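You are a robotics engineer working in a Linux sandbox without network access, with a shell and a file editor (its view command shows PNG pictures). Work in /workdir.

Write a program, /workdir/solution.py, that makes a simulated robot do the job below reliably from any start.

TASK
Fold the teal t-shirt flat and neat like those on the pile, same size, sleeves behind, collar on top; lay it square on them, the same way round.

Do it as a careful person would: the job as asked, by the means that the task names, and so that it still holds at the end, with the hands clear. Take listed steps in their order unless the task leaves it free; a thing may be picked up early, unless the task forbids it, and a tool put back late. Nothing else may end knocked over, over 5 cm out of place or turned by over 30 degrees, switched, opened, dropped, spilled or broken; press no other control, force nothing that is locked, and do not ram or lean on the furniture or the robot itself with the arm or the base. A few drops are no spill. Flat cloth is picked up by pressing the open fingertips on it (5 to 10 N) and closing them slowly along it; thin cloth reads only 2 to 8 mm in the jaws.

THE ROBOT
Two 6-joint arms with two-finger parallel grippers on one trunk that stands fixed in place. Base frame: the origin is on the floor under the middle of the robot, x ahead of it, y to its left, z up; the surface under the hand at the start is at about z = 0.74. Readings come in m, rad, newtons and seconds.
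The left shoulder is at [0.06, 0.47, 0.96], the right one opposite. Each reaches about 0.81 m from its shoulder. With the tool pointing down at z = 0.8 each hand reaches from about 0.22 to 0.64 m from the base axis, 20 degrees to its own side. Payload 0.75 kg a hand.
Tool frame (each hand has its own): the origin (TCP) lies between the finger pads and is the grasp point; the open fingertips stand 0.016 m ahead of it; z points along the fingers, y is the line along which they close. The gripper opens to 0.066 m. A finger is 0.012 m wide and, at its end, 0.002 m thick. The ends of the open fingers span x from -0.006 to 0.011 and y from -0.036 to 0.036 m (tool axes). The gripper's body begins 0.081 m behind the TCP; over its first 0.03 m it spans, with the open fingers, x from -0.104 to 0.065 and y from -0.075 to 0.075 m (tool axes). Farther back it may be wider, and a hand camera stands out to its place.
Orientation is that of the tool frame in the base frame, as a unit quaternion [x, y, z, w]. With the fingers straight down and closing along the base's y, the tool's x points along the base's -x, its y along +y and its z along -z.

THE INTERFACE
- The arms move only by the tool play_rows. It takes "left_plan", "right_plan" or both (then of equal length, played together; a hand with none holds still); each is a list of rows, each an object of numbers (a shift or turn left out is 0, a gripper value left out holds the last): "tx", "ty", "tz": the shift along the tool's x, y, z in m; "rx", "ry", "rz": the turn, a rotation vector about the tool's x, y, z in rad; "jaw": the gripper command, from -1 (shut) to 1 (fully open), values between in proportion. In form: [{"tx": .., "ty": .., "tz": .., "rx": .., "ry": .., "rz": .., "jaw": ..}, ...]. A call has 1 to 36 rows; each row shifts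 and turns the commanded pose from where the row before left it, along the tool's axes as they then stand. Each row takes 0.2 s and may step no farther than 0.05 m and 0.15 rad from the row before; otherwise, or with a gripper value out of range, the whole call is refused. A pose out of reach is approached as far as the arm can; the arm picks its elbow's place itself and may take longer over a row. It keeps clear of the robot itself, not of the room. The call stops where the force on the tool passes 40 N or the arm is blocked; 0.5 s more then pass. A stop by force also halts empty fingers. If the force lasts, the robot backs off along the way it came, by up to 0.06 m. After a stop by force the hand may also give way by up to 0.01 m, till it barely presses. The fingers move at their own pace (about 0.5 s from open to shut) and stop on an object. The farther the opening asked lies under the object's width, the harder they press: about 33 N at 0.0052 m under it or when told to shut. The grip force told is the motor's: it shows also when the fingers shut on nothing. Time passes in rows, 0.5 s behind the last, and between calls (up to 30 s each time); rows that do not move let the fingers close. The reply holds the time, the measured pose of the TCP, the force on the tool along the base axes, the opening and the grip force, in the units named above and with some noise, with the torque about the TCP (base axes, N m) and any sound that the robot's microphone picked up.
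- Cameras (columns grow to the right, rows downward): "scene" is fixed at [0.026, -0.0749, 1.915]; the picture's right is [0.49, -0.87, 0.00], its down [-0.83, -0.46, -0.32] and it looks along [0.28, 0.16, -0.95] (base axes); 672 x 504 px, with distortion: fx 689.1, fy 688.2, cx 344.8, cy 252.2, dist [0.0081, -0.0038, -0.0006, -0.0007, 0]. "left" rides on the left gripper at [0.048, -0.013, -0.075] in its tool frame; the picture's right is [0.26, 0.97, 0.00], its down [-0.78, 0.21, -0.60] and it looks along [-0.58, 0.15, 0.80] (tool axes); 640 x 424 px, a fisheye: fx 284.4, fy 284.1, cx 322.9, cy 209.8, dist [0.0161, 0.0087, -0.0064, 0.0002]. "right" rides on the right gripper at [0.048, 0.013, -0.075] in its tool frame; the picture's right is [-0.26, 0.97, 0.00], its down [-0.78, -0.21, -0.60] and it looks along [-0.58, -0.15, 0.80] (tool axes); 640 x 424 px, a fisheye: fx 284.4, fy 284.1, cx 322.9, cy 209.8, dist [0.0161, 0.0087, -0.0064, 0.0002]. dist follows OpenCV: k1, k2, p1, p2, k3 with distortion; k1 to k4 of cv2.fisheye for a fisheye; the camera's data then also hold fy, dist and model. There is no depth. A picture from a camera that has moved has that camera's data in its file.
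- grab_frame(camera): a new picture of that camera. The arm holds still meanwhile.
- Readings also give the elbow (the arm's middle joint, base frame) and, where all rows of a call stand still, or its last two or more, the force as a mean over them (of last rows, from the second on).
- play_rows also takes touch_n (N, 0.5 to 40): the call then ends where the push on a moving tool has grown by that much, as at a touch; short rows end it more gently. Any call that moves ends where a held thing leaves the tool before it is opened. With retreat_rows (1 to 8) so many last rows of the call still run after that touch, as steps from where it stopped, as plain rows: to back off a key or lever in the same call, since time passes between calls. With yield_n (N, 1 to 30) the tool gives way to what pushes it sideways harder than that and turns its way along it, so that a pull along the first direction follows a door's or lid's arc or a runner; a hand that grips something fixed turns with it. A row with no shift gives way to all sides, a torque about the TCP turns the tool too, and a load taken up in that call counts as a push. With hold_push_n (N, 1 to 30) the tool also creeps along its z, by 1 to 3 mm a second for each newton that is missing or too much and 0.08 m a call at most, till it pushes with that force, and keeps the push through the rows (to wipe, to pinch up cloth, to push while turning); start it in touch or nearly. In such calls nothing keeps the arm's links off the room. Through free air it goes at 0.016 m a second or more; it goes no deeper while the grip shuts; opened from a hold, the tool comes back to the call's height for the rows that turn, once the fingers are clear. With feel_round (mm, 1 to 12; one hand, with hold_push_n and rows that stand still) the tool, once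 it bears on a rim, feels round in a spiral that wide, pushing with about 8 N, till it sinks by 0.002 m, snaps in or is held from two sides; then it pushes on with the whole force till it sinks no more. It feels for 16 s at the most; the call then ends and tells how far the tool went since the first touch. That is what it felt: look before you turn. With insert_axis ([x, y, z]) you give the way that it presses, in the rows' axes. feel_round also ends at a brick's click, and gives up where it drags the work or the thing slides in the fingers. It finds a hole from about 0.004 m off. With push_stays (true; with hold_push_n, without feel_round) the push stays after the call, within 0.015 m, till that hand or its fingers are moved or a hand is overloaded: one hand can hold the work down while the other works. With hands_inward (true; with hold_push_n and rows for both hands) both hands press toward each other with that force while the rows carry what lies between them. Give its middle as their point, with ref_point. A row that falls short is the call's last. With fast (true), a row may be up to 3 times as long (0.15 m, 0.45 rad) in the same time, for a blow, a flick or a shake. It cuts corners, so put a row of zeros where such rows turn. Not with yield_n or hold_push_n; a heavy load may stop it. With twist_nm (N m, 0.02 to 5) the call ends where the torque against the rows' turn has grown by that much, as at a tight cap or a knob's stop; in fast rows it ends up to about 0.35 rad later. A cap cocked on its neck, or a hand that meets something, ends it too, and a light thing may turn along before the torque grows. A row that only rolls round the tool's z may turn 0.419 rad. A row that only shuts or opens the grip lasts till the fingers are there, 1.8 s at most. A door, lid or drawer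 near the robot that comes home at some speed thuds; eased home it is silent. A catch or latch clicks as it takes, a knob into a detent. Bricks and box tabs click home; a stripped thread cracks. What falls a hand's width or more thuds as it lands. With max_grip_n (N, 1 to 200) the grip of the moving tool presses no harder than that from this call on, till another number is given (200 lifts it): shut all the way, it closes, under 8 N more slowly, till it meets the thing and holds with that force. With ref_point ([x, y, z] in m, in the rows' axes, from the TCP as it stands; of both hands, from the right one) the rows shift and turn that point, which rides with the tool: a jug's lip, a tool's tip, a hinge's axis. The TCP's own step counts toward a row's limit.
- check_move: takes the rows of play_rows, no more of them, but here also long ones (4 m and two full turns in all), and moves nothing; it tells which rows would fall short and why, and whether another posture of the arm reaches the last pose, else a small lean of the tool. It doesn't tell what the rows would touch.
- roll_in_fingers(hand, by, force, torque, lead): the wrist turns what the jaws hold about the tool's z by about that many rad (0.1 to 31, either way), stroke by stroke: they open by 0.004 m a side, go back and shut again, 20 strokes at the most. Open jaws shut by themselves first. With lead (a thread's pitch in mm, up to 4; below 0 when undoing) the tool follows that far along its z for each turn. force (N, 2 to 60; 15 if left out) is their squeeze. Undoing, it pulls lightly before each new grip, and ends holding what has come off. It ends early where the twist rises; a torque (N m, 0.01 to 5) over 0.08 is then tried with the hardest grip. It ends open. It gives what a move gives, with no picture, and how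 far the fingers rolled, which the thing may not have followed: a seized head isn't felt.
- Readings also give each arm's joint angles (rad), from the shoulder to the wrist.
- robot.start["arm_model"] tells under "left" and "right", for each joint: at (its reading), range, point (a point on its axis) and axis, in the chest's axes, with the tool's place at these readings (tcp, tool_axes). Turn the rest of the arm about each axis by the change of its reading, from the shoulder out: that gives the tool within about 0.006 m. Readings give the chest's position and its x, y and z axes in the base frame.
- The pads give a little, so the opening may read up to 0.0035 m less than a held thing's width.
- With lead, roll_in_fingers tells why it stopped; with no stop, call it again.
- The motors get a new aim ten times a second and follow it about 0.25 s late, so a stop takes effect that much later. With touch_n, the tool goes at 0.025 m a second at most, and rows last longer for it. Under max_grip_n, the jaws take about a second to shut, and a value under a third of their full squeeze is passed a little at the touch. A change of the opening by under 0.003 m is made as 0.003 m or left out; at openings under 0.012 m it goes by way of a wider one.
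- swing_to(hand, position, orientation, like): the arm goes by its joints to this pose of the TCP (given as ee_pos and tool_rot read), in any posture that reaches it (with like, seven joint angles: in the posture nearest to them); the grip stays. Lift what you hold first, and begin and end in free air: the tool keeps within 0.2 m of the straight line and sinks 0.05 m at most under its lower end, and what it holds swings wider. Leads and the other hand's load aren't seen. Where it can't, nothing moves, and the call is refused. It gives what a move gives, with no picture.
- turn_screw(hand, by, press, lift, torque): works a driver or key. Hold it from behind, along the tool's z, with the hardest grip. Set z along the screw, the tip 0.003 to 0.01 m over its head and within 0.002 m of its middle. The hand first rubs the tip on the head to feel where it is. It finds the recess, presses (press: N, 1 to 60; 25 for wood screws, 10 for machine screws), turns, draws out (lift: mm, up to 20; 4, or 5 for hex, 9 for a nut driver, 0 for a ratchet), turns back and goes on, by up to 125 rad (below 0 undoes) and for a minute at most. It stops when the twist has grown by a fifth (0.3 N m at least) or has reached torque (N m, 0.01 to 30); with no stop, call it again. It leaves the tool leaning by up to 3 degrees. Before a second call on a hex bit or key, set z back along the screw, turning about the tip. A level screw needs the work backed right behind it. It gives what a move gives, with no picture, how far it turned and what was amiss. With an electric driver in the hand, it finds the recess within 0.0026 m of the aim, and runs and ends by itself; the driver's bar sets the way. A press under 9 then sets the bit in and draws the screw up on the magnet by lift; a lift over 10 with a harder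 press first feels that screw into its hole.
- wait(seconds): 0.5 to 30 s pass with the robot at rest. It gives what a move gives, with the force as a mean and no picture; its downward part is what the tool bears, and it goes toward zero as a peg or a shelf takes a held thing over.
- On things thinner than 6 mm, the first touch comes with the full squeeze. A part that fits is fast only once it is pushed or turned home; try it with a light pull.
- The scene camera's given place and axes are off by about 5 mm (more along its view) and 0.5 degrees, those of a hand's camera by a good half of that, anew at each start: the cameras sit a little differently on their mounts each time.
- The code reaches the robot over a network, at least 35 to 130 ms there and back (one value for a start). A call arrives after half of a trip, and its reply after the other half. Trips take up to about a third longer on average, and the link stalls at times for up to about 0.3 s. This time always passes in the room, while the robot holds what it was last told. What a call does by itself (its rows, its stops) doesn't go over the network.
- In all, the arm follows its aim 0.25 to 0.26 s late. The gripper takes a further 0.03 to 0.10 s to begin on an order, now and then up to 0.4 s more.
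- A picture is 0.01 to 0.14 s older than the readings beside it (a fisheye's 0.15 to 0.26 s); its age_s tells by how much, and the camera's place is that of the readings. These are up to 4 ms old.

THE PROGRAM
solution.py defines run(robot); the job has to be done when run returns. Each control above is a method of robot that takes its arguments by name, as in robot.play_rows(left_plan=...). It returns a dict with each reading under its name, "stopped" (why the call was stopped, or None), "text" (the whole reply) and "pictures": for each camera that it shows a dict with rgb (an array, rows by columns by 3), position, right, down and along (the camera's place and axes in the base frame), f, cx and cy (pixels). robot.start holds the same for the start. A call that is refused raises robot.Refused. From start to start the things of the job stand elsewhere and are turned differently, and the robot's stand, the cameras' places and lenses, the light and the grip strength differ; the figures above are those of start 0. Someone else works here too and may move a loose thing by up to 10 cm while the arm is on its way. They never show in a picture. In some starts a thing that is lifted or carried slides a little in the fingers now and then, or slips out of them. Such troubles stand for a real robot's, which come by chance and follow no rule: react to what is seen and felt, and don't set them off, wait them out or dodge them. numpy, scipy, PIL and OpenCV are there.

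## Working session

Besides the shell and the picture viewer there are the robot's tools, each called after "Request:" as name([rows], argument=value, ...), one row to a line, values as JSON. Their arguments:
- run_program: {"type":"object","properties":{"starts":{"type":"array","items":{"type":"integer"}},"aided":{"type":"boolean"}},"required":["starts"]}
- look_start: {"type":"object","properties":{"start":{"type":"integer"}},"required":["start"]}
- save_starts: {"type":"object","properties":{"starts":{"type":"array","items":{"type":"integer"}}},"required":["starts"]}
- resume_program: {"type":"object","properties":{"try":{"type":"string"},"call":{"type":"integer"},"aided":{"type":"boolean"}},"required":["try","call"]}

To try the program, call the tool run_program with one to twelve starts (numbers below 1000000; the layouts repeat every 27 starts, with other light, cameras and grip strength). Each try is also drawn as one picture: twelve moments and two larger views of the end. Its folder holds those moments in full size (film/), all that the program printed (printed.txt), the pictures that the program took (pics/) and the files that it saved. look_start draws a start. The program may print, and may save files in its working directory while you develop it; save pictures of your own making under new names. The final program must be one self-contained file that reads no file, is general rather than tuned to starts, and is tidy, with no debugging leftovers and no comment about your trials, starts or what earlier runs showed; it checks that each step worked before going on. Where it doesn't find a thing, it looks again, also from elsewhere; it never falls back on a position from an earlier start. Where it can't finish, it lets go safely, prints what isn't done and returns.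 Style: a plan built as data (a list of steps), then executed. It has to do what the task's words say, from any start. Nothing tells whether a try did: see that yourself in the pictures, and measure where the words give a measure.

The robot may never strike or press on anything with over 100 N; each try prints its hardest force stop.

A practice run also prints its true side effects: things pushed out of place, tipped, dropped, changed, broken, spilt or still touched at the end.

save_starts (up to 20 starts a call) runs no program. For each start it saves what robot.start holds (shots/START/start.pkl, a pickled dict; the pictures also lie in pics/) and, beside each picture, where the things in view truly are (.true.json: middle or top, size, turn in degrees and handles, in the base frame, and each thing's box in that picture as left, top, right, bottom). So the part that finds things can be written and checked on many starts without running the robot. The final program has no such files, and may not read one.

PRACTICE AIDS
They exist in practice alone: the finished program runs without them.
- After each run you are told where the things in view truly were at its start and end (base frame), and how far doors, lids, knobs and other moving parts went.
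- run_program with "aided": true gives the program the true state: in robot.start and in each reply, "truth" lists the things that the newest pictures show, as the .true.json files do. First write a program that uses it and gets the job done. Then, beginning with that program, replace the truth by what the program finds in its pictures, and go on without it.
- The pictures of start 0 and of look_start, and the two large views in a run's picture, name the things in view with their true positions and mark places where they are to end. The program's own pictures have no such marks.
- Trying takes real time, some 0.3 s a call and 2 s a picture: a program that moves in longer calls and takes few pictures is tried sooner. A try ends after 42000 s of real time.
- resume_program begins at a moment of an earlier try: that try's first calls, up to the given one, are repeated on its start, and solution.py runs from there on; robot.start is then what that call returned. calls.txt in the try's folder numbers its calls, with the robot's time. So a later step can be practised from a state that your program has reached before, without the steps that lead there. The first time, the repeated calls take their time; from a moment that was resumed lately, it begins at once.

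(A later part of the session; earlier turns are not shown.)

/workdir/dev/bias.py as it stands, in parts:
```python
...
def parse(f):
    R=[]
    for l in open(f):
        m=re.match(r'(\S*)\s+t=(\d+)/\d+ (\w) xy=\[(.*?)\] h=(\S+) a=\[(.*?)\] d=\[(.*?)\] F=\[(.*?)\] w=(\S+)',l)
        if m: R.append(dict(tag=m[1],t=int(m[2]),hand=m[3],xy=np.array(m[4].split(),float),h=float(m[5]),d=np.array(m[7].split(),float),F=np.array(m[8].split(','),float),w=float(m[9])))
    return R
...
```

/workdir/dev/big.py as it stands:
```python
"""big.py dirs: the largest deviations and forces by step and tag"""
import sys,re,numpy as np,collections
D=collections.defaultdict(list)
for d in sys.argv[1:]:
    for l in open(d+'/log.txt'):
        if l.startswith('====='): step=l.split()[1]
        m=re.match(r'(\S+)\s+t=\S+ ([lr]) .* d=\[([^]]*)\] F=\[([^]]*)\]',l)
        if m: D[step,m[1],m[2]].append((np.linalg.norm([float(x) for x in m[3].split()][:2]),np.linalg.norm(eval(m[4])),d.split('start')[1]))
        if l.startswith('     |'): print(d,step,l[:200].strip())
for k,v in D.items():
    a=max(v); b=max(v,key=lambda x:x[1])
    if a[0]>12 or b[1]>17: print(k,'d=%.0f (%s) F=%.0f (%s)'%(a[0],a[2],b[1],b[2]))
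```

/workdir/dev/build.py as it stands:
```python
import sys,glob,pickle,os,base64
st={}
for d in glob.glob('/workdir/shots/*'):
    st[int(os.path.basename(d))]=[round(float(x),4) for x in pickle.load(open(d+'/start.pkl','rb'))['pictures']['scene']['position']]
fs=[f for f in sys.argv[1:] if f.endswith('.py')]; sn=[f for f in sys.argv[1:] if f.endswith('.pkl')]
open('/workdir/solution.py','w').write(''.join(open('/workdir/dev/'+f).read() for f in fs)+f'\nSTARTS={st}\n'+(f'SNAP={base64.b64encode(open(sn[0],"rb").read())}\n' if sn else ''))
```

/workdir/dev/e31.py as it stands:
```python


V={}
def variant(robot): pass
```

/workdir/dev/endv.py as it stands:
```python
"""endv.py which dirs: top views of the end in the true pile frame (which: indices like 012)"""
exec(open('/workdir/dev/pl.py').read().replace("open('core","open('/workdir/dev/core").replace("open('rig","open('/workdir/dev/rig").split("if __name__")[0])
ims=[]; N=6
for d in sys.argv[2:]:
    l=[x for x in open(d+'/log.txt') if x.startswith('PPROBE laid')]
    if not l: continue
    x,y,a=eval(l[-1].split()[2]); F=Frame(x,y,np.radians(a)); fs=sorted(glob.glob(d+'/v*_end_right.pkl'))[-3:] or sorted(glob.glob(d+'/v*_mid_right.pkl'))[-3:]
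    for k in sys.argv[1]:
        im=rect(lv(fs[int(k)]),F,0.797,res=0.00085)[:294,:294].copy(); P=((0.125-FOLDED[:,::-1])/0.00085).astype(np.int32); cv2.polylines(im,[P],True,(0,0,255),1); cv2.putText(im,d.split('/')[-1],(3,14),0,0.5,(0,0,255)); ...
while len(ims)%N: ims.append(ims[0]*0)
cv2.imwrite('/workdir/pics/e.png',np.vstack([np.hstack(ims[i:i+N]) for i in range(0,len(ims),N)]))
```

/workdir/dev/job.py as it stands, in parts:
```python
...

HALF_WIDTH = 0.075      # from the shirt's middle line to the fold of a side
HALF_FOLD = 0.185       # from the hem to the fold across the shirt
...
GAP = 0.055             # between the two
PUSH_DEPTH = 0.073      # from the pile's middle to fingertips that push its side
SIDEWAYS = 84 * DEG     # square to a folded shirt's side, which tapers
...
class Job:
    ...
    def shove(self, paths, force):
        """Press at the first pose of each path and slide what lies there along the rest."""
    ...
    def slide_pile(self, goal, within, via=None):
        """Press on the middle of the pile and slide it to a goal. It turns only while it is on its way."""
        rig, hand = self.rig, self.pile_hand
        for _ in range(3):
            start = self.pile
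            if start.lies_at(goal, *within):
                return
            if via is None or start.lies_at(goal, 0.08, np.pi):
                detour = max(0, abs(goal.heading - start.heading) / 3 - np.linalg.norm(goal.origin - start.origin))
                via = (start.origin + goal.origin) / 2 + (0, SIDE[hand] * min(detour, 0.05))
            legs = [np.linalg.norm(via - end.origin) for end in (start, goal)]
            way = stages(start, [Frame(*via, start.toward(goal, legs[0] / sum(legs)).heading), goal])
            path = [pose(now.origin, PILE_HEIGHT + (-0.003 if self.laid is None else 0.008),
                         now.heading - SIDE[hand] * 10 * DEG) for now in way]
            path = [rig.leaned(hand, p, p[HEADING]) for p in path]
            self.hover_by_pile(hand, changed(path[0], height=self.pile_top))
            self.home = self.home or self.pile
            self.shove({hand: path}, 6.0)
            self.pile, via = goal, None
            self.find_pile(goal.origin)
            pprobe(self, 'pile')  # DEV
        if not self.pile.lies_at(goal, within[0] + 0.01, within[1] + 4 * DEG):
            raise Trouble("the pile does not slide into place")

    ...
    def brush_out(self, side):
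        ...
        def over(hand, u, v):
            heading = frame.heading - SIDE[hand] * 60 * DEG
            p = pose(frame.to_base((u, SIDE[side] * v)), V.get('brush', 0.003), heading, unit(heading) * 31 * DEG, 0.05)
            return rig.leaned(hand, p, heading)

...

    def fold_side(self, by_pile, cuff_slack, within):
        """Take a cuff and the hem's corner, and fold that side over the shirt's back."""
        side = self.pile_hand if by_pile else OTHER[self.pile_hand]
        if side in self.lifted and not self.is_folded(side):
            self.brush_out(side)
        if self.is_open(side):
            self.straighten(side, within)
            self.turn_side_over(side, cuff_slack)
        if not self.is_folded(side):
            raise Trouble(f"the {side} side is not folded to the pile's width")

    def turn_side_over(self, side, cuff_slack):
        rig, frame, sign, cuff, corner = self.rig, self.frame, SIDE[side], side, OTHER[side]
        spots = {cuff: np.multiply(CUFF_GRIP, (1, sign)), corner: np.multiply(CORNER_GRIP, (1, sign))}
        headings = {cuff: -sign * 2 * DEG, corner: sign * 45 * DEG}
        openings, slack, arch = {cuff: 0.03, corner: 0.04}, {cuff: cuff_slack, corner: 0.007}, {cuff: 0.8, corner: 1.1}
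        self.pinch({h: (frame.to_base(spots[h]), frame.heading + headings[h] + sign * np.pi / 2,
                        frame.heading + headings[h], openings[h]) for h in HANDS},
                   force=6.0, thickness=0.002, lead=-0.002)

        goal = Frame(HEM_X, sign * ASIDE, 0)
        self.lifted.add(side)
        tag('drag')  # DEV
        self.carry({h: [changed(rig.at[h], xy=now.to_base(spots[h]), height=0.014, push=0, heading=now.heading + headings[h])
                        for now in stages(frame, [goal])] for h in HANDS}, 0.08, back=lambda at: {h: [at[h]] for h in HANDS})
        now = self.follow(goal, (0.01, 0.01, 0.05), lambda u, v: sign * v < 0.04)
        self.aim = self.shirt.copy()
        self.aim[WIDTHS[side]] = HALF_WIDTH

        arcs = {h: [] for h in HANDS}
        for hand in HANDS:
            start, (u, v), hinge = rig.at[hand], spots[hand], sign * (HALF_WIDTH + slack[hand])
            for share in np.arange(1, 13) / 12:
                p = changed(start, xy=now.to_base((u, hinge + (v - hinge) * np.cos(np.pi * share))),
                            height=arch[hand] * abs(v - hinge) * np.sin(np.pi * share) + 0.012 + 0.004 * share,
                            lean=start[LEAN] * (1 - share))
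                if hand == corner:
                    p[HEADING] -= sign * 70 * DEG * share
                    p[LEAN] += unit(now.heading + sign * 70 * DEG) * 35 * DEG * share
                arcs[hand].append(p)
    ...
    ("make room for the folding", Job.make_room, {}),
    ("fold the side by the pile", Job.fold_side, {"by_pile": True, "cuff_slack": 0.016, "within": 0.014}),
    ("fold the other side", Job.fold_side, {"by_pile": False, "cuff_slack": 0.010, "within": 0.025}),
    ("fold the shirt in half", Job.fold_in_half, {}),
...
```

View /workdir/runs/063_start279/film.png

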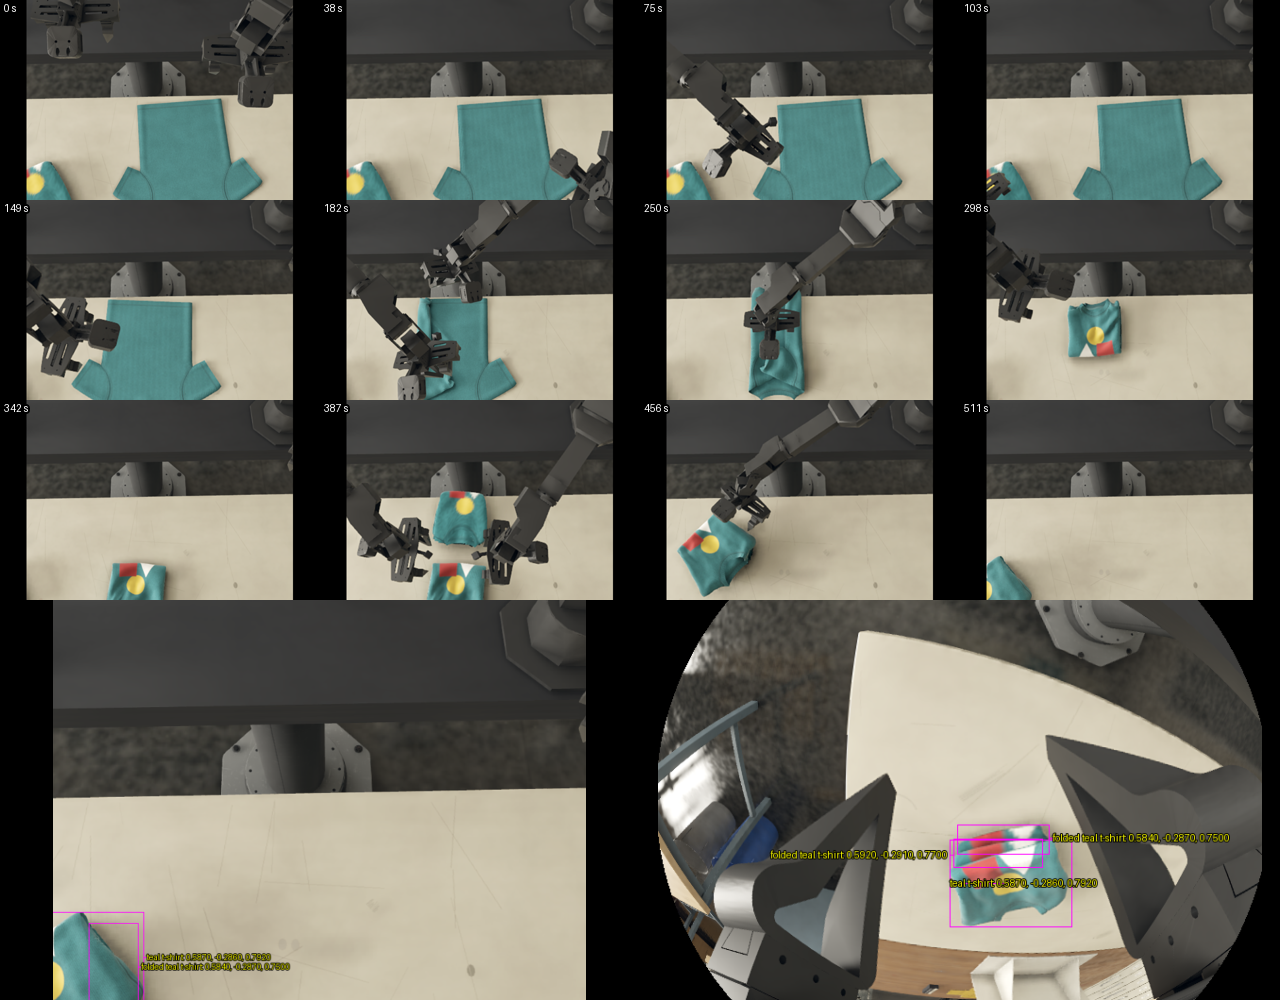

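```bash
cd /workdir/dev; python3 - <<'EOF'
s=open('job.py').read()
s=s.replace("V.get('brush', 0.003)","0.003")
s=s.replace("PUSH_DEPTH = 0.073 ","PUSH_DEPTH = 0.077 ")
s=s.replace('''def fold_side(self, by_pile, cuff_slack, within):''','''def fold_side(self, by_pile, hinges, within):''')
s=s.replace("self.turn_side_over(side, cuff_slack)","self.turn_side_over(side, hinges)")
s=s.replace("def turn_side_over(self, side, cuff_slack):","def turn_side_over(self, side, hinges):")
s=s.replace("openings, slack, arch = {cuff: 0.03, corner: 0.04}, {cuff: cuff_slack, corner: 0.007}, {cuff: 0.8, corner: 1.1}",
 "openings, arch, hinges = {cuff: 0.03, corner: 0.04}, {cuff: 0.8, corner: 1.1}, dict(zip((cuff, corner), hinges))")
s=s.replace("sign * (HALF_WIDTH + slack[hand])","sign * hinges[hand]")
s=s.replace('"cuff_slack": 0.016','"hinges": (0.088, 0.071)').replace('"cuff_slack": 0.010','"hinges": (0.082, 0.074)')
s=s.replace("HALF_WIDTH = 0.075 ","HALF_WIDTH = 0.071 ")
s=s.replace("PILE_HEIGHT + (-0.003 if self.laid is None else 0.008)","PILE_HEIGHT + (-0.001 if self.laid is None else 0.008)")
s=s.replace("self.shove({hand: path}, 6.0)","self.shove({hand: path}, 5.0)")
open('job.py','w').write(s)
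EOF
grep -n "HALF_WIDTH" job.py; python3 build.py core.py rig.py devlib.py job.py e31.py; python3 -c "import ast;ast.parse(open('/workdir/solution.py').read())"
```

```text
5:HALF_WIDTH = 0.071      # from the shirt's middle line to the fold of a side
421:        return np.abs(self.shirt[WIDTHS[side]] - HALF_WIDTH).max() < 0.025
473:        self.aim[WIDTHS[side]] = HALF_WIDTH
```

Request:
run_program(starts=[270,271,273,274,277,279,282,284,288,291,292,296], aided=true)

```text
start 270: the program ran to its end; ended at 525 s after 348 calls; force stops 0; side effects: none; picture: runs/064_start270/film.png
truly, at the start (base frame, m): teal t-shirt middle [0.407, 0.119, 0.742], its own corners (two of the hem, then the upper outer ends) [[0.21, 0.006, 0.742], [0.241, 0.273, 0.745], [0.518, 0.316, 0.743], [0.47, -0.099, 0.743]], the middle of its top edge [0.566, 0.1, 0.742], 100% lying open; folded teal t-shirt middle [0.454, -0.296, 0.77], turned -77.0 degrees; folded teal t-shirt middle [0.454, -0.299, 0.75], turned -79.0 degrees
truly, at the end (base frame, m): teal t-shirt middle [0.446, -0.307, 0.793], its own corners (two of the hem, then the upper outer ends) [[0.5, -0.269, 0.791], [0.516, -0.322, 0.796], [0.492, -0.286, 0.785], [0.497, -0.29, 0.793]], the middle of its top edge [0.532, -0.293, 0.782], 30% lying open; folded teal t-shirt middle [0.451, -0.307, 0.77], turned -77.0 degrees; folded teal t-shirt middle [0.449, -0.305, 0.75], turned -76.0 degrees
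The shirt lies folded on the pile.

start 271: the program ran to its end; ended at 519 s after 345 calls; force stops 1, the hardest at 40 N; side effects: none; picture: runs/064_start271/film.png
truly, at the start (base frame, m): teal t-shirt middle [0.375, 0.033, 0.742], its own corners (two of the hem, then the upper outer ends) [[0.194, -0.104, 0.742], [0.191, 0.165, 0.745], [0.46, 0.243, 0.743], [0.465, -0.175, 0.743]], the middle of its top edge [0.535, 0.035, 0.742], 100% lying open; folded teal t-shirt middle [0.444, -0.388, 0.77], turned -122.0 degrees; folded teal t-shirt middle [0.436, -0.393, 0.75], turned -124.0 degrees
truly, at the end (base frame, m): teal t-shirt middle [0.445, -0.403, 0.793], its own corners (two of the hem, then the upper outer ends) [[0.525, -0.405, 0.79], [0.48, -0.474, 0.791], [0.492, -0.436, 0.785], [0.503, -0.429, 0.796]], the middle of its top edge [0.521, -0.43, 0.784], 30% lying open; folded teal t-shirt middle [0.432, -0.387, 0.77], turned -119.0 degrees; folded teal t-shirt middle [0.445, -0.4, 0.75], turned -118.0 degrees
Trying to put the pile back in its place: a move was cut short.
The shirt lies folded on the pile.

start 273: the program ran to its end; ended at 489 s after 331 calls; force stops 0; side effects: none; picture: runs/064_start273/film.png
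truly, at the start (base frame, m): teal t-shirt middle [0.43, 0.125, 0.742], its own corners (two of the hem, then the upper outer ends) [[0.241, -0.001, 0.742], [0.254, 0.268, 0.745], [0.527, 0.329, 0.743], [0.507, -0.088, 0.743]], the middle of its top edge [0.59, 0.117, 0.742], 100% lying open; folded teal t-shirt middle [0.387, -0.222, 0.77], turned -92.0 degrees; folded teal t-shirt middle [0.384, -0.233, 0.75], turned -95.0 degrees
truly, at the end (base frame, m): teal t-shirt middle [0.373, -0.231, 0.792], its own corners (two of the hem, then the upper outer ends) [[0.435, -0.203, 0.791], [0.424, -0.272, 0.789], [0.426, -0.292, 0.79], [0.424, -0.236, 0.787]], the middle of its top edge [0.469, -0.23, 0.781], 32% lying open; folded teal t-shirt middle [0.38, -0.23, 0.77], turned -95.0 degrees; folded teal t-shirt middle [0.377, -0.235, 0.75], turned -94.0 degrees
The shirt lies folded on the pile.

start 274: the program ran to its end; ended at 504 s after 331 calls; force stops 0; side effects: none; picture: runs/064_start274/film.png
truly, at the start (base frame, m): teal t-shirt middle [0.436, 0.083, 0.742], its own corners (two of the hem, then the upper outer ends) [[0.232, -0.016, 0.742], [0.281, 0.249, 0.745], [0.56, 0.273, 0.743], [0.484, -0.138, 0.743]], the middle of its top edge [0.594, 0.054, 0.742], 100% lying open; folded teal t-shirt middle [0.383, -0.227, 0.77], turned -98.0 degrees; folded teal t-shirt middle [0.378, -0.242, 0.75], turned -100.0 degrees
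truly, at the end (base frame, m): teal t-shirt middle [0.384, -0.233, 0.793], its own corners (two of the hem, then the upper outer ends) [[0.454, -0.218, 0.791], [0.439, -0.284, 0.793], [0.437, -0.275, 0.786], [0.432, -0.251, 0.798]], the middle of its top edge [0.47, -0.238, 0.782], 30% lying open; folded teal t-shirt middle [0.385, -0.233, 0.77], turned -100.0 degrees; folded teal t-shirt middle [0.381, -0.242, 0.75], turned -97.0 degrees
The shirt lies folded on the pile.

start 277: the program ran to its end; ended at 530 s after 356 calls; force stops 0; side effects: none; picture: runs/064_start277/film.png
truly, at the start (base frame, m): teal t-shirt middle [0.436, -0.134, 0.742], its own corners (two of the hem, then the upper outer ends) [[0.237, -0.241, 0.742], [0.276, 0.025, 0.745], [0.553, 0.061, 0.743], [0.493, -0.353, 0.743]], the middle of its top edge [0.596, -0.157, 0.742], 100% lying open; folded teal t-shirt middle [0.403, -0.478, 0.77], turned -57.0 degrees; folded teal t-shirt middle [0.404, -0.487, 0.75], turned -60.0 degrees
truly, at the end (base frame, m): teal t-shirt middle [0.403, -0.485, 0.793], its own corners (two of the hem, then the upper outer ends) [[0.439, -0.422, 0.79], [0.493, -0.494, 0.79], [0.463, -0.474, 0.785], [0.458, -0.467, 0.8]], the middle of its top edge [0.467, -0.434, 0.779], 29% lying open; folded teal t-shirt middle [0.396, -0.487, 0.77], turned -59.0 degrees; folded teal t-shirt middle [0.395, -0.494, 0.75], turned -56.0 degrees
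The shirt lies folded on the pile.

start 279: the program ran to its end; ended at 512 s after 332 calls; force stops 0; side effects: none; picture: runs/064_start279/film.png
truly, at the start (base frame, m): teal t-shirt middle [0.489, 0.145, 0.742], its own corners (two of the hem, then the upper outer ends) [[0.315, 0.0, 0.742], [0.299, 0.269, 0.745], [0.564, 0.359, 0.743], [0.589, -0.058, 0.743]], the middle of its top edge [0.649, 0.155, 0.742], 100% lying open
truly, at the end (base frame, m): teal t-shirt middle [0.593, -0.272, 0.791], its own corners (two of the hem, then the upper outer ends) [[0.628, -0.2, 0.79], [0.689, -0.302, 0.789], [0.668, -0.256, 0.784], [0.625, -0.219, 0.788]], the middle of its top edge [0.666, -0.229, 0.782], 32% lying open; folded teal t-shirt middle [0.593, -0.274, 0.77], turned -66.0 degrees; folded teal t-shirt middle [0.589, -0.274, 0.75], turned -61.0 degrees
The shirt lies folded on the pile.

start 282: the program ran to its end; ended at 613 s after 416 calls; force stops 0; side effects: club pile was pushed out of place; picture: runs/064_start282/film.png
truly, at the start (base frame, m): teal t-shirt middle [0.427, 0.051, 0.742], its own corners (two of the hem, then the upper outer ends) [[0.263, -0.105, 0.742], [0.229, 0.162, 0.745], [0.487, 0.27, 0.743], [0.54, -0.145, 0.743]], the middle of its top edge [0.586, 0.072, 0.742], 100% lying open; folded teal t-shirt middle [0.509, -0.287, 0.77], turned -121.0 degrees; folded teal t-shirt middle [0.501, -0.292, 0.75], turned -124.0 degrees
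truly, at the end (base frame, m): teal t-shirt middle [0.38, 0.036, 0.794], its own corners (two of the hem, then the upper outer ends) [[0.441, 0.069, 0.791], [0.436, 0.02, 0.792], [0.428, 0.052, 0.786], [0.426, -0.014, 0.795]], the middle of its top edge [0.47, 0.002, 0.78], 29% lying open
Trying to lay it on the pile: the cloth slipped from a hand.
Trying to put the pile back in its place: the pile is not where it was.
Trying to put the pile back in its place: the pile is not where it was.
Trying to put the pile back in its place: the pile is not where it was.
Trying to put the pile back in its place: the pile is not where it was.
Trying to put the pile back in its place: the pile is not where it was.
Trying to put the pile back in its place: the pile is not where it was.
Not done: put the pile back in its place.

start 284: the program ran to its end; ended at 507 s after 349 calls; force stops 0; side effects: none; picture: runs/064_start284/film.png
truly, at the start (base frame, m): teal t-shirt middle [0.497, 0.073, 0.742], its own corners (two of the hem, then the upper outer ends) [[0.332, -0.082, 0.742], [0.3, 0.185, 0.745], [0.559, 0.291, 0.743], [0.609, -0.124, 0.743]], the middle of its top edge [0.656, 0.093, 0.742], 100% lying open; folded teal t-shirt middle [0.507, -0.236, 0.77], turned -67.0 degrees; folded teal t-shirt middle [0.507, -0.239, 0.75], turned -70.0 degrees
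truly, at the end (base frame, m): teal t-shirt middle [0.51, -0.237, 0.793], its own corners (two of the hem, then the upper outer ends) [[0.563, -0.192, 0.792], [0.588, -0.227, 0.794], [0.568, -0.207, 0.789], [0.564, -0.243, 0.802]], the middle of its top edge [0.578, -0.191, 0.791], 29% lying open; folded teal t-shirt middle [0.5, -0.244, 0.75], turned -66.0 degrees; folded teal t-shirt middle [0.511, -0.239, 0.77], turned -65.0 degrees
The shirt lies folded on the pile.

start 288: the program ran to its end; ended at 486 s after 331 calls; force stops 0; side effects: none; picture: runs/064_start288/film.png
truly, at the start (base frame, m): teal t-shirt middle [0.399, 0.023, 0.742], its own corners (two of the hem, then the upper outer ends) [[0.234, -0.133, 0.742], [0.202, 0.135, 0.745], [0.46, 0.242, 0.743], [0.511, -0.174, 0.743]], the middle of its top edge [0.558, 0.043, 0.742], 100% lying open; folded teal t-shirt middle [0.328, -0.321, 0.77], turned -83.0 degrees; folded teal t-shirt middle [0.328, -0.326, 0.75], turned -86.0 degrees
truly, at the end (base frame, m): teal t-shirt middle [0.33, -0.326, 0.793], its own corners (two of the hem, then the upper outer ends) [[0.391, -0.303, 0.793], [0.405, -0.36, 0.793], [0.382, -0.335, 0.785], [0.381, -0.344, 0.8]], the middle of its top edge [0.412, -0.315, 0.787], 29% lying open; folded teal t-shirt middle [0.33, -0.324, 0.77], turned -86.0 degrees; folded teal t-shirt middle [0.329, -0.326, 0.75], turned -86.0 degrees
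The shirt lies folded on the pile.

start 291: the program ran to its end; ended at 490 s after 328 calls; force stops 0; side effects: none; picture: runs/064_start291/film.png
truly, at the start (base frame, m): teal t-shirt middle [0.453, 0.015, 0.742], its own corners (two of the hem, then the upper outer ends) [[0.277, -0.128, 0.742], [0.264, 0.141, 0.745], [0.53, 0.228, 0.743], [0.55, -0.19, 0.743]], the middle of its top edge [0.613, 0.023, 0.742], 100% lying open; folded teal t-shirt middle [0.457, -0.418, 0.77], turned -117.0 degrees; folded teal t-shirt middle [0.45, -0.426, 0.75], turned -119.0 degrees
truly, at the end (base frame, m): teal t-shirt middle [0.448, -0.421, 0.791], its own corners (two of the hem, then the upper outer ends) [[0.514, -0.419, 0.79], [0.481, -0.472, 0.791], [0.488, -0.434, 0.785], [0.512, -0.43, 0.791]], the middle of its top edge [0.534, -0.459, 0.781], 31% lying open; folded teal t-shirt middle [0.45, -0.432, 0.77], turned -117.0 degrees; folded teal t-shirt middle [0.449, -0.433, 0.75], turned -114.0 degrees
The shirt lies folded on the pile.

start 292: the program ran to its end; ended at 489 s after 328 calls; force stops 0; side effects: none; picture: runs/064_start292/film.png
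truly, at the start (base frame, m): teal t-shirt middle [0.417, -0.041, 0.742], its own corners (two of the hem, then the upper outer ends) [[0.239, -0.181, 0.742], [0.23, 0.088, 0.745], [0.498, 0.171, 0.743], [0.511, -0.247, 0.743]], the middle of its top edge [0.577, -0.036, 0.742], 100% lying open; folded teal t-shirt middle [0.404, -0.407, 0.77], turned -50.0 degrees; folded teal t-shirt middle [0.405, -0.417, 0.75], turned -53.0 degrees
truly, at the end (base frame, m): teal t-shirt middle [0.406, -0.418, 0.793], its own corners (two of the hem, then the upper outer ends) [[0.439, -0.356, 0.79], [0.499, -0.4, 0.783], [0.444, -0.385, 0.785], [0.459, -0.427, 0.801]], the middle of its top edge [0.465, -0.361, 0.785], 27% lying open; folded teal t-shirt middle [0.389, -0.427, 0.77], turned -50.0 degrees; folded teal t-shirt middle [0.398, -0.421, 0.75], turned -50.0 degrees
The shirt lies folded on the pile.

start 296: the program ran to its end; ended at 551 s after 354 calls; force stops 0; side effects: none; picture: runs/064_start296/film.png
truly, at the start (base frame, m): teal t-shirt middle [0.376, -0.117, 0.742], its own corners (two of the hem, then the upper outer ends) [[0.208, -0.269, 0.742], [0.181, -0.001, 0.745], [0.442, 0.1, 0.743], [0.484, -0.316, 0.743]], the middle of its top edge [0.536, -0.101, 0.742], 100% lying open; folded teal t-shirt middle [0.34, -0.521, 0.77], turned -100.0 degrees; folded teal t-shirt middle [0.335, -0.536, 0.75], turned -103.0 degrees
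truly, at the end (base frame, m): teal t-shirt middle [0.337, -0.536, 0.793], its own corners (two of the hem, then the upper outer ends) [[0.407, -0.527, 0.789], [0.393, -0.599, 0.801], [0.367, -0.586, 0.798], [0.384, -0.562, 0.794]], the middle of its top edge [0.418, -0.547, 0.785], 30% lying open; folded teal t-shirt middle [0.326, -0.527, 0.77], turned -105.0 degrees; folded teal t-shirt middle [0.33, -0.54, 0.75], turned -103.0 degrees
The shirt lies folded on the pile.
```

```bash
cd /workdir/runs; python3 ../dev/endv.py 1 064_start*; for d in 064_start*; do echo "## $d"; grep -E '^(PPROBE laid|TROUB|laid)' $d/log.txt | cut -c1-200; done; python3 ../dev/big.py 064_start*
```

```text
## 064_start270
laid (0.002,-0.009,-1.3) [0.181 0.177]
PPROBE laid (0.381,0.028,-5.0) low(-2,-16,-2) (54,26,12) (59,-28,16) (43,11,5) (47,7,13) (80,-2,2) (-5,0,13) top 35
PPROBE laid (0.451,-0.307,13.0) low(-1,2,1) (56,26,11) (59,-29,16) (44,11,5) (48,6,13) (82,-4,2) (-4,1,13) top 36
## 064_start271
laid (-0.004,-0.009,-4.4) [0.198 0.184]
PPROBE laid (0.350,0.037,-7.0) low(18,-16,-1) (88,32,10) (82,-50,12) (74,-10,5) (80,0,16) (98,9,5) (18,-5,13) top 39
TROUBLE a move was cut short
PPROBE laid (0.432,-0.387,-29.0) low(17,-5,1) (90,29,10) (84,-52,11) (76,-13,5) (82,-2,16) (98,5,4) (19,-7,13) top 38
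## 064_start273
laid (0.002,-0.008,2.9) [0.184 0.178]
PPROBE laid (0.378,0.024,-6.0) low(-2,-13,-1) (51,31,12) (47,-37,9) (51,-56,10) (44,0,7) (87,9,1) (-6,0,12) top 31
PPROBE laid (0.380,-0.230,-5.0) low(-2,-5,1) (52,31,11) (47,-38,9) (51,-57,10) (44,-2,7) (88,7,1) (-6,-1,12) top 32
## 064_start274
laid (0.007,-0.005,-7.8) [0.185 0.183]
PPROBE laid (0.390,0.024,-3.0) low(-2,-13,-2) (65,26,12) (62,-40,13) (57,-33,6) (49,-9,18) (84,10,4) (0,0,13) top 34
PPROBE laid (0.385,-0.233,-10.0) low(-2,-9,3) (65,26,11) (62,-40,13) (58,-32,6) (49,-9,18) (84,9,2) (0,0,13) top 34
## 064_start277
laid (0.006,-0.002,-5.6) [0.191 0.186]
PPROBE laid (0.371,0.018,-6.0) low(-3,-15,-2) (69,34,10) (78,-55,10) (63,-22,5) (62,-13,20) (88,10,0) (7,0,13) top 36
PPROBE laid (0.396,-0.487,31.0) low(-4,-5,3) (70,33,10) (79,-55,10) (64,-23,5) (63,-14,20) (88,8,-1) (7,-1,13) top 35
## 064_start279
laid (0.009,-0.011,-3.5) [0.183 0.187]
PPROBE laid (0.373,0.030,-7.0) low(-2,-15,-2) (61,53,10) (76,-65,9) (76,-12,4) (50,37,8) (84,13,3) (0,1,12) top 35
PPROBE laid (0.593,-0.274,24.0) low(-3,1,4) (62,53,10) (76,-64,9) (75,-14,4) (51,37,8) (84,11,2) (0,1,11) top 33
## 064_start282
TROUBLE the cloth slipped from a hand
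laid (0.004,-0.005,-10.2) [0.186 0.17 ]
PPROBE laid (0.384,0.037,-5.0) low(-2,-14,-3) (53,36,11) (53,-12,12) (42,18,6) (46,-47,15) (88,-27,0) (-3,-1,14) top 36
TROUBLE the pile is not where it was
TROUBLE the pile is not where it was
TROUBLE the pile is not where it was
TROUBLE the pile is not where it was
TROUBLE the pile is not where it was
TROUBLE the pile is not where it was
## 064_start284
laid (0.003,0.003,-0.3) [0.189 0.182]
PPROBE laid (0.389,0.003,-2.0) low(-7,-30,0) (66,22,12) (74,-19,14) (64,6,10) (45,-24,22) (80,18,13) (0,3,14) top 34
PPROBE laid (0.511,-0.239,25.0) low(-12,0,-1) (66,20,12) (74,-21,14) (65,4,9) (46,-26,22) (81,15,11) (0,2,13) top 33
## 064_start288
laid (0.006,-0.008,-6.4) [0.189 0.178]
PPROBE laid (0.373,0.014,-2.0) low(-2,-11,-2) (62,17,13) (73,-40,13) (52,-14,5) (49,-23,20) (82,3,7) (0,-1,13) top 36
PPROBE laid (0.330,-0.324,4.0) low(-1,-1,0) (62,16,13) (72,-41,13) (51,-14,5) (49,-23,20) (82,3,7) (0,-1,13) top 35
## 064_start291
laid (0.002,0.003,-0.5) [0.184 0.175]
PPROBE laid (0.371,0.018,-4.0) low(-2,-13,-3) (51,41,10) (45,-19,11) (34,17,5) (54,30,11) (87,15,2) (-7,9,11) top 31
PPROBE laid (0.450,-0.432,-27.0) low(0,-1,3) (51,40,10) (45,-21,11) (34,15,5) (54,29,11) (87,14,1) (-6,8,11) top 31
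## 064_start292
laid (0.003,0.001,0.4) [0.194 0.163]
PPROBE laid (0.370,0.015,-8.0) low(15,-19,-2) (81,23,10) (101,-48,5) (67,-1,5) (53,-42,21) (99,3,6) (16,-2,13) top 36
PPROBE laid (0.389,-0.427,40.0) low(10,-1,0) (83,22,10) (101,-50,3) (69,-3,5) (53,-44,21) (100,1,5) (18,-4,13) top 34
## 064_start296
laid (0.002,-0.018,4.7) [0.193 0.181]
PPROBE laid (0.373,-0.002,-1.0) low(6,-37,-2) (76,23,9) (81,-50,21) (52,-44,18) (64,-15,14) (91,6,6) (11,-3,14) top 33
PPROBE laid (0.326,-0.527,-15.0) low(7,-11,1) (78,20,9) (83,-52,21) (54,-46,18) (65,-18,14) (94,4,5) (12,-5,13) top 33
064_start271 put | stopped in row 13 (left hand): the force on the tool passed its limit at 40 N (the readings are from after the stop); the commanded pose is now the measured one
064_start282 lay | stopped in row 5 (right hand): the held thing left the tool; the commanded pose is now the measured one
('fold', 'down', 'l') d=8 (284) F=17 (284)
('fold', 'down', 'r') d=6 (284) F=20 (270)
('fold', 'shove', 'l') d=14 (288) F=14 (270)
('fold', 'shove', 'r') d=16 (273) F=15 (277)
('fold', 'close', 'l') d=11 (282) F=18 (284)
('fold', 'close', 'r') d=13 (284) F=17 (271)
('turn', 'down', 'l') d=5 (284) F=17 (277)
('bring', 'down', 'r') d=5 (292) F=30 (271)
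('bring', 'shove', 'r') d=19 (282) F=17 (292)
('lay', 'close', 'l') d=7 (291) F=18 (284)
('lay', 'close', 'r') d=9 (271) F=19 (291)
('put', 'push', 'l') d=104 (271) F=14 (277)Traceback (most recent call last):
  File "/workdir/runs/../dev/endv.py", line 9, in <module>
    im=rect(lv(fs[int(k)]),F,0.797,res=0.00085)[:294,:294].copy(); P=((0.125-FOLDED[:,::-1])/0.00085).astype(np.int32); cv2.polylines(im,[P],True,(0,0,255),1); cv2.putText(im,d.split('/')[-1],(3,14),0,0.5,(0,0,255)); ims.append(im)
               ~~^^^^^^^^
IndexError: list index out of range
```

View /workdir/pics/e.png

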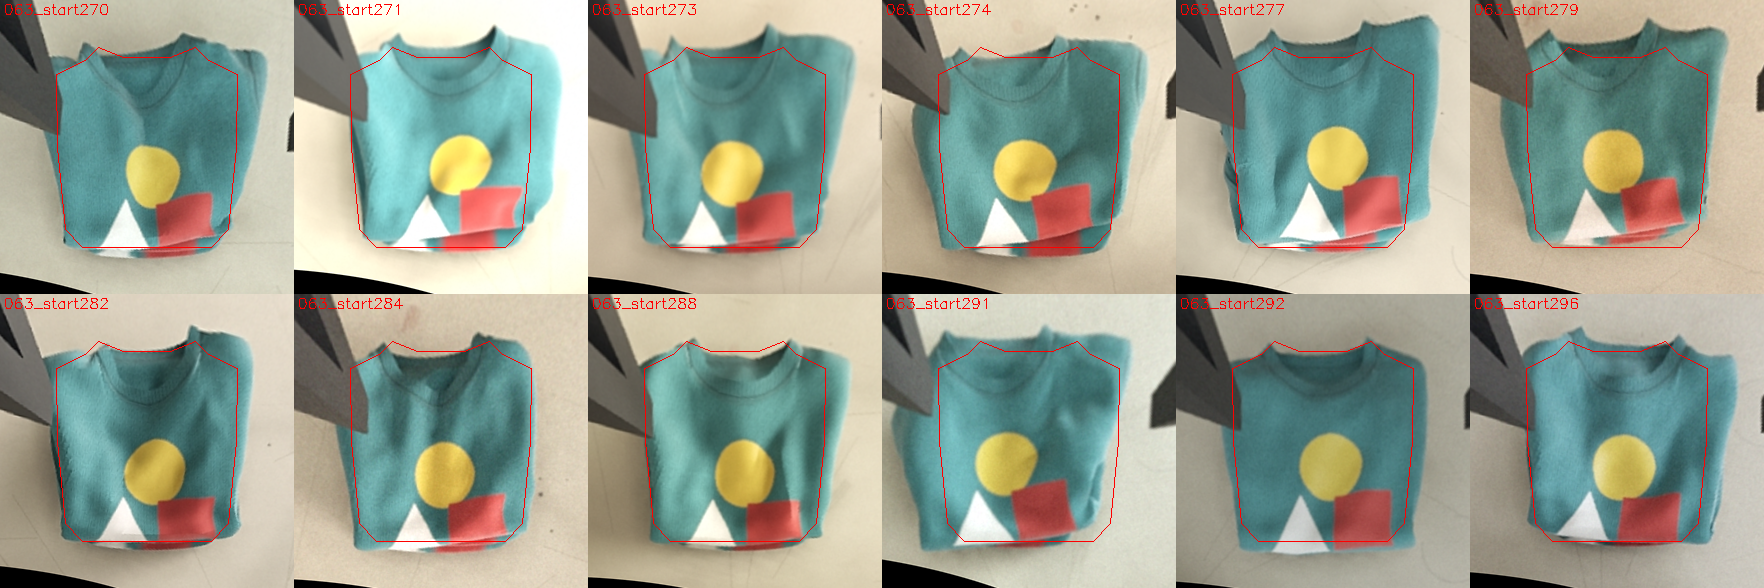

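```bash
cd /workdir/runs; python3 ../dev/endv.py 1 $(ls -d 064_start* | grep -v 282); awk '/===== lay it/{f=1} f' 064_start282/log.txt | grep -vE '^(look|pile|up ) ' | cut -c1-170 | head -70; echo; awk '/===== put/{f=1} f' 064_start271/log.txt | cut -c1-170 | head -14
```

```text
===== lay it on the pile 0
over     t=388/1438 l xy=[0.509 0.084] h=85.6 a=[ 90.   5. -16.] d=[-1.9 -0.8  0.2] F=[-6.4, 4.8, 0.2] w=66.0 g=0
over     t=388/1438 r xy=[ 0.512 -0.073] h=79.8 a=[-90.   5.  15.] d=[ 0.6 -3.5 -5.6] F=[-6.9, -5.4, 0.3] w=66.0 g=0
disc [ 0.006 -0.006]
hover 174 153 214 [-0.5  0.1]
over     t=392/1442 l xy=[0.515 0.071] h=35.8 a=[ 90.   5. -16.] d=[ 0.   1.3 -0.7] F=[-5.5, 4.8, 1.7] w=35.0 g=0
over     t=392/1442 r xy=[ 0.514 -0.057] h=36.6 a=[-90.   5.  16.] d=[ 0.1 -1.7  0. ] F=[-6.2, -5.6, 1.2] w=35.0 g=0
down     t=393/1448 l xy=[0.517 0.063] h=11.6 a=[ 90.   5. -16.] d=[-0.2  0.6 -0. ] F=[-5.9, 4.8, 2.0] w=35.0 g=0
down     t=393/1448 r xy=[ 0.516 -0.05 ] h=11.3 a=[-90.   5.  16.] d=[-0.  -1.  -0.4] F=[-5.9, -4.7, 2.2] w=35.0 g=0
down     t=394/1466 l xy=[0.52 0.06] h=3.1 a=[ 90.   5. -16.] d=[ 1.6 -0.3 -0.9] F=[-3.5, 3.6, 9.4] w=35.0 g=0
down     t=394/1466 r xy=[ 0.519 -0.047] h=4.4 a=[-90.   5.  16.] d=[ 2.  -0.8  0.4] F=[-2.1, -3.1, 9.4] w=35.4 g=1
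down     t=395/1475 l xy=[0.52 0.06] h=3.2 a=[ 90.   5. -16.] d=[ 1.9 -0.5  0.1] F=[-5.5, 3.7, 10.6] w=35.0 g=0
down     t=395/1475 r xy=[ 0.519 -0.047] h=4.4 a=[-90.   5.  16.] d=[ 1.8 -0.5  0.4] F=[-2.2, -3.3, 7.4] w=35.4 g=1
close    t=397/1511 l xy=[0.534 0.056] h=3.5 a=[ 89.   5. -16.] d=[-3.9 -4.8  1.9] F=[-5.5, 2.0, 12.0] w=4.1 g=30
close    t=397/1511 r xy=[ 0.532 -0.042] h=4.2 a=[-90.   5.  16.] d=[-4.4  4.3  1.8] F=[-8.4, -6.2, 11.7] w=4.1 g=5
lift     t=399/1542 l xy=[0.528 0.062] h=68.7 a=[ 90.   0. -16.] d=[  2.5   0.8 -11.3] F=[3.0, -2.1, 0.9] w=3.7 g=30
lift     t=399/1542 r xy=[ 0.527 -0.045] h=67.0 a=[-90.   1.  18.] d=[  1.5   1.  -13. ] F=[4.7, 4.4, 0.1] w=0.0 g=23
     | stopped in row 5 (right hand): the held thing left the tool; the commanded pose is now the measured one
lift     t=401/1567 l xy=[0.538 0.059] h=7.3 a=[ 90.   5. -16.] d=[ 0.4 -1.8  5.7] F=[5.6, -4.2, 7.0] w=3.7 g=30
lift     t=401/1567 r xy=[ 0.535 -0.049] h=-1.1 a=[-90.   5.  17.] d=[-1.3 -2.4 -3.6] F=[3.7, 1.6, 11.0] w=0.0 g=24
TROUBLE the cloth slipped from a hand
===== lay it on the pile 1
lift     t=402/1588 l xy=[0.537 0.059] h=9.6 a=[ 90.   5. -16.] d=[-0.7 -1.   4. ] F=[6.1, -4.0, -0.2] w=3.7 g=30
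lift     t=402/1588 r xy=[ 0.535 -0.049] h=3.0 a=[-91.   6.  17.] d=[-1.1 -2.8 -3.5] F=[5.7, 3.4, -2.2] w=0.0 g=24
lift     t=403/1604 l xy=[0.536 0.059] h=9.6 a=[ 90.   5. -16.] d=[-1.1 -1.2  4.1] F=[0.9, -0.4, -1.1] w=29.6 g=0
lift     t=403/1604 r xy=[ 0.535 -0.049] h=2.8 a=[-90.   5.  16.] d=[-1.7 -3.2 -3.6] F=[4.9, 3.4, -2.8] w=29.9 g=0
folded (0.383,0.005,-2.1)
found (0.334,0.031,-4.5) [ 64.  85.  64.  67. 186.] 180 311 stray 0
folded (0.383,0.005,-2.1)
goal (0.380,0.035,-4.5)
over     t=442/1643 r xy=[0.387 0.002] h=122.1 a=[ 8.  0. -1.] d=[ 3.2 -2.7 -2.9] F=[-5.9, -8.8, -1.0] w=63.9 g=0
disc [ 0.004 -0.004]
drift 0.005656854249492381 237
over     t=445/1645 r xy=[0.383 0.005] h=72.7 a=[ 8. -0.  0.] d=[-0.3  0.3 -0.3] F=[0.0, -0.7, 1.9] w=63.9 g=0
down     t=446/1645 r xy=[0.382 0.006] h=47.3 a=[ 8. -0.  0.] d=[-1.5  1.4  0.3] F=[1.5, 0.3, 2.2] w=63.9 g=0
down     t=448/1647 r xy=[0.381 0.005] h=34.6 a=[ 8. -0. -0.] d=[-2.3  0.1 -4.4] F=[1.5, 0.9, 8.2] w=63.9 g=0
down     t=449/1648 r xy=[0.381 0.004] h=32.9 a=[ 8. -0. -0.] d=[-2.5 -0.2 -1.7] F=[-0.3, -0.7, 15.2] w=63.6 g=0
shove    t=451/1652 r xy=[0.385 0.028] h=33.3 a=[5. 7. 0.] d=[ 4.5 -6.9 -1.3] F=[0.7, -1.5, 7.9] w=65.6 g=0
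shove    t=452/1655 r xy=[0.382 0.034] h=38.5 a=[5. 8. 1.] d=[ 2.2 -0.2  3.9] F=[5.5, 9.2, -0.4] w=66.0 g=0
folded (0.384,0.034,-4.6)
PPROBE pile (0.384,0.037,-5.0) low(-2,-14,-3) (259,28,-29) (252,-34,-28) (245,7,-35) (230,-50,-18) (292,-4,-38) (201,-2,-26) top 5
over     t=468/1667 l xy=[0.522 0.102] h=84.8 a=[ 85.   4. -16.] d=[ 2.1  0.7 -0.6] F=[-7.0, 5.3, 0.2] w=65.6 g=0
over     t=468/1667 r xy=[ 0.506 -0.05 ] h=84.0 a=[-94.   6.  16.] d=[-2.2  2.8 -1.4] F=[-6.7, -5.0, -0.5] w=66.0 g=0
disc [ 0.004 -0.006]
hover 177 158 255 [-0.4  2.2]
over     t=472/1671 l xy=[0.525 0.087] h=37.0 a=[ 85.   4. -16.] d=[1.6 0.6 0.4] F=[-5.1, 3.7, 1.4] w=34.7 g=0
over     t=472/1671 r xy=[ 0.514 -0.038] h=37.7 a=[-95.   6.  16.] d=[ 2.2 -0.   1.2] F=[-6.8, -6.0, 0.8] w=35.4 g=0
down     t=473/1677 l xy=[0.526 0.079] h=12.7 a=[ 86.   4. -17.] d=[ 0.3 -0.1  1. ] F=[-1.5, 1.1, 2.0] w=34.7 g=0
down     t=473/1677 r xy=[ 0.515 -0.033] h=13.0 a=[-94.   6.  16.] d=[ 0.4 -1.9  1.3] F=[-7.1, -5.8, 2.5] w=35.4 g=0
down     t=475/1697 l xy=[0.526 0.078] h=0.7 a=[ 86.   4. -17.] d=[-0.4  0.7 -3.3] F=[-6.9, 5.5, 7.9] w=34.7 g=0
down     t=475/1697 r xy=[ 0.517 -0.03 ] h=3.1 a=[-95.   7.  16.] d=[ 1.1 -1.5 -0.9] F=[-1.3, -1.3, 6.7] w=35.4 g=1
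down     t=476/1707 l xy=[0.526 0.077] h=0.8 a=[ 86.   4. -17.] d=[0.3 0.2 0.1] F=[-7.2, 6.1, 10.0] w=34.7 g=0
down     t=476/1707 r xy=[ 0.517 -0.03 ] h=2.7 a=[-95.   7.  16.] d=[ 1.6 -1.2 -0.4] F=[2.2, 1.3, 7.7] w=35.4 g=0
close    t=478/1745 l xy=[0.543 0.071] h=1.7 a=[ 85.   4. -17.] d=[-2.8 -4.2  2.5] F=[-1.3, 0.1, 10.8] w=4.4 g=30
close    t=478/1745 r xy=[ 0.531 -0.027] h=3.4 a=[-94.   6.  16.] d=[-4.3  3.1  1.8] F=[-8.1, -6.1, 10.4] w=6.5 g=11
lift     t=479/1769 l xy=[0.532 0.077] h=78.5 a=[ 86.  -1. -16.] d=[-1.4  0.4 -1.5] F=[2.6, -1.6, -3.0] w=4.1 g=30
lift     t=479/1769 r xy=[ 0.525 -0.033] h=79.5 a=[-94.   4.  18.] d=[ 0.  -2.  -0.5] F=[0.2, 0.9, -3.0] w=4.8 g=30
lay      t=485/1830 l xy=[0.358 0.091] h=102.9 a=[ 86.  -1. -16.] d=[-0.1  0.8  0.9] F=[4.9, -4.4, -1.4] w=4.1 g=30
lay      t=485/1830 r xy=[ 0.35  -0.018] h=102.0 a=[-94.   2.  16.] d=[ 0.6 -1.4  0. ] F=[4.4, 5.0, -1.2] w=4.8 g=30
PPROBE held (0.384,0.037,-5.0) low(-2,-14,-3) (71,32,6) (68,-15,12) (54,16,5) (60,-49,17) (94,-32,-12) (18,-3,28) top 84
trailing [(34, 78), (35, 86)]
lay      t=490/1877 l xy=[0.334 0.094] h=82.5 a=[ 87.  -1. -15.] d=[-0.9  0.6  0.5] F=[4.3, -5.1, -2.6] w=4.1 g=30
lay      t=490/1877 r xy=[ 0.328 -0.016] h=84.4 a=[-93.   1.  16.] d=[-0.6 -1.2  2.4] F=[2.3, 1.5, 0.4] w=4.8 g=30
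PPROBE held (0.384,0.037,-5.0) low(-2,-14,-3) (61,32,10) (59,-14,12) (47,17,5) (51,-49,17) (91,-30,-5) (5,-3,22) top 67
trailing [(34, 79), (25, 88)]
lay      t=494/1933 l xy=[0.32  0.097] h=58.8 a=[ 88.  -0. -15.] d=[0.7 1.6 0.8] F=[0.9, 0.1, 2.6] w=4.1 g=30
lay      t=494/1933 r xy=[ 0.316 -0.013] h=58.9 a=[-91.   1.  16.] d=[-0.2 -0.   0.9] F=[0.5, 0.9, 1.7] w=4.8 g=30
trailing [(28, 85), (30, 88)]
PPROBE held (0.384,0.037,-5.0) low(-2,-14,-3) (53,36,12) (53,-12,12) (41,18,6) (45,-47,15) (88,-27,0) (-2,-1,15) top 43
open     t=498/1984 l xy=[0.295 0.099] h=61.2 a=[ 89.  -0. -15.] d=[ 1.2  1.9 -0.8] F=[3.9, -4.5, -3.0] w=26.2 g=0

===== put the pile back in its place 0
pile     t=398/2206 r xy=[ 0.319 -0.437] h=196.8 a=[30. -0.  1.] d=[-1.4  3.1 -3.2] F=[4.8, -0.5, 1.0] w=66.0 g=0
over     t=402/2208 l xy=[0.362 0.168] h=97.8 a=[-90.  -0. -26.] d=[-2.5 -1.5  1.4] F=[-3.0, 1.8, 0.8] w=64.0 g=0
disc [ 0.014 -0.017]
drift 0.021633307652783925 84
push     t=404/2210 l xy=[0.365 0.14 ] h=13.3 a=[-90.   0. -26.] d=[0.5 1.8 0.8] F=[-2.6, 1.5, 1.6] w=64.0 g=0
push     t=407/2215 l xy=[0.372 0.111] h=0.4 a=[-89.   0. -26.] d=[7.1 6.5 0.4] F=[-3.5, 7.6, 7.2] w=64.1 g=0
push     t=410/2235 l xy=[0.365 0.008] h=-0.8 a=[-59.  13. -22.] d=[-43.4  94.2 -20.8] F=[0.6, -3.1, 0.0] w=64.0 g=0
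     | stopped in row 13 (left hand): the force on the tool passed its limit at 40 N (the readings are from after the stop); the commanded pose is now the measured one
TROUBLE a move was cut short
===== put the pile back in its place 1
push     t=411/2240 l xy=[0.366 0.01 ] h=2.4 a=[-58.  13. -22.] d=[ 1.   2.4 -0.8] F=[3.0, -5.6, -4.3] w=64.0 g=0
push     t=412/2244 l xy=[0.366 0.01 ] h=2.9 a=[-58.  13. -22.] d=[ 1.   2.3 -0.3] F=[2.7, -3.5, -4.0] w=64.0 g=0
up       t=414/2253 l xy=[0.357 0.027] h=114.1 a=[-58.  13. -22.] d=[1.6 4.1 0.9] F=[3.1, -4.0, -1.7] w=64.0 g=0
```

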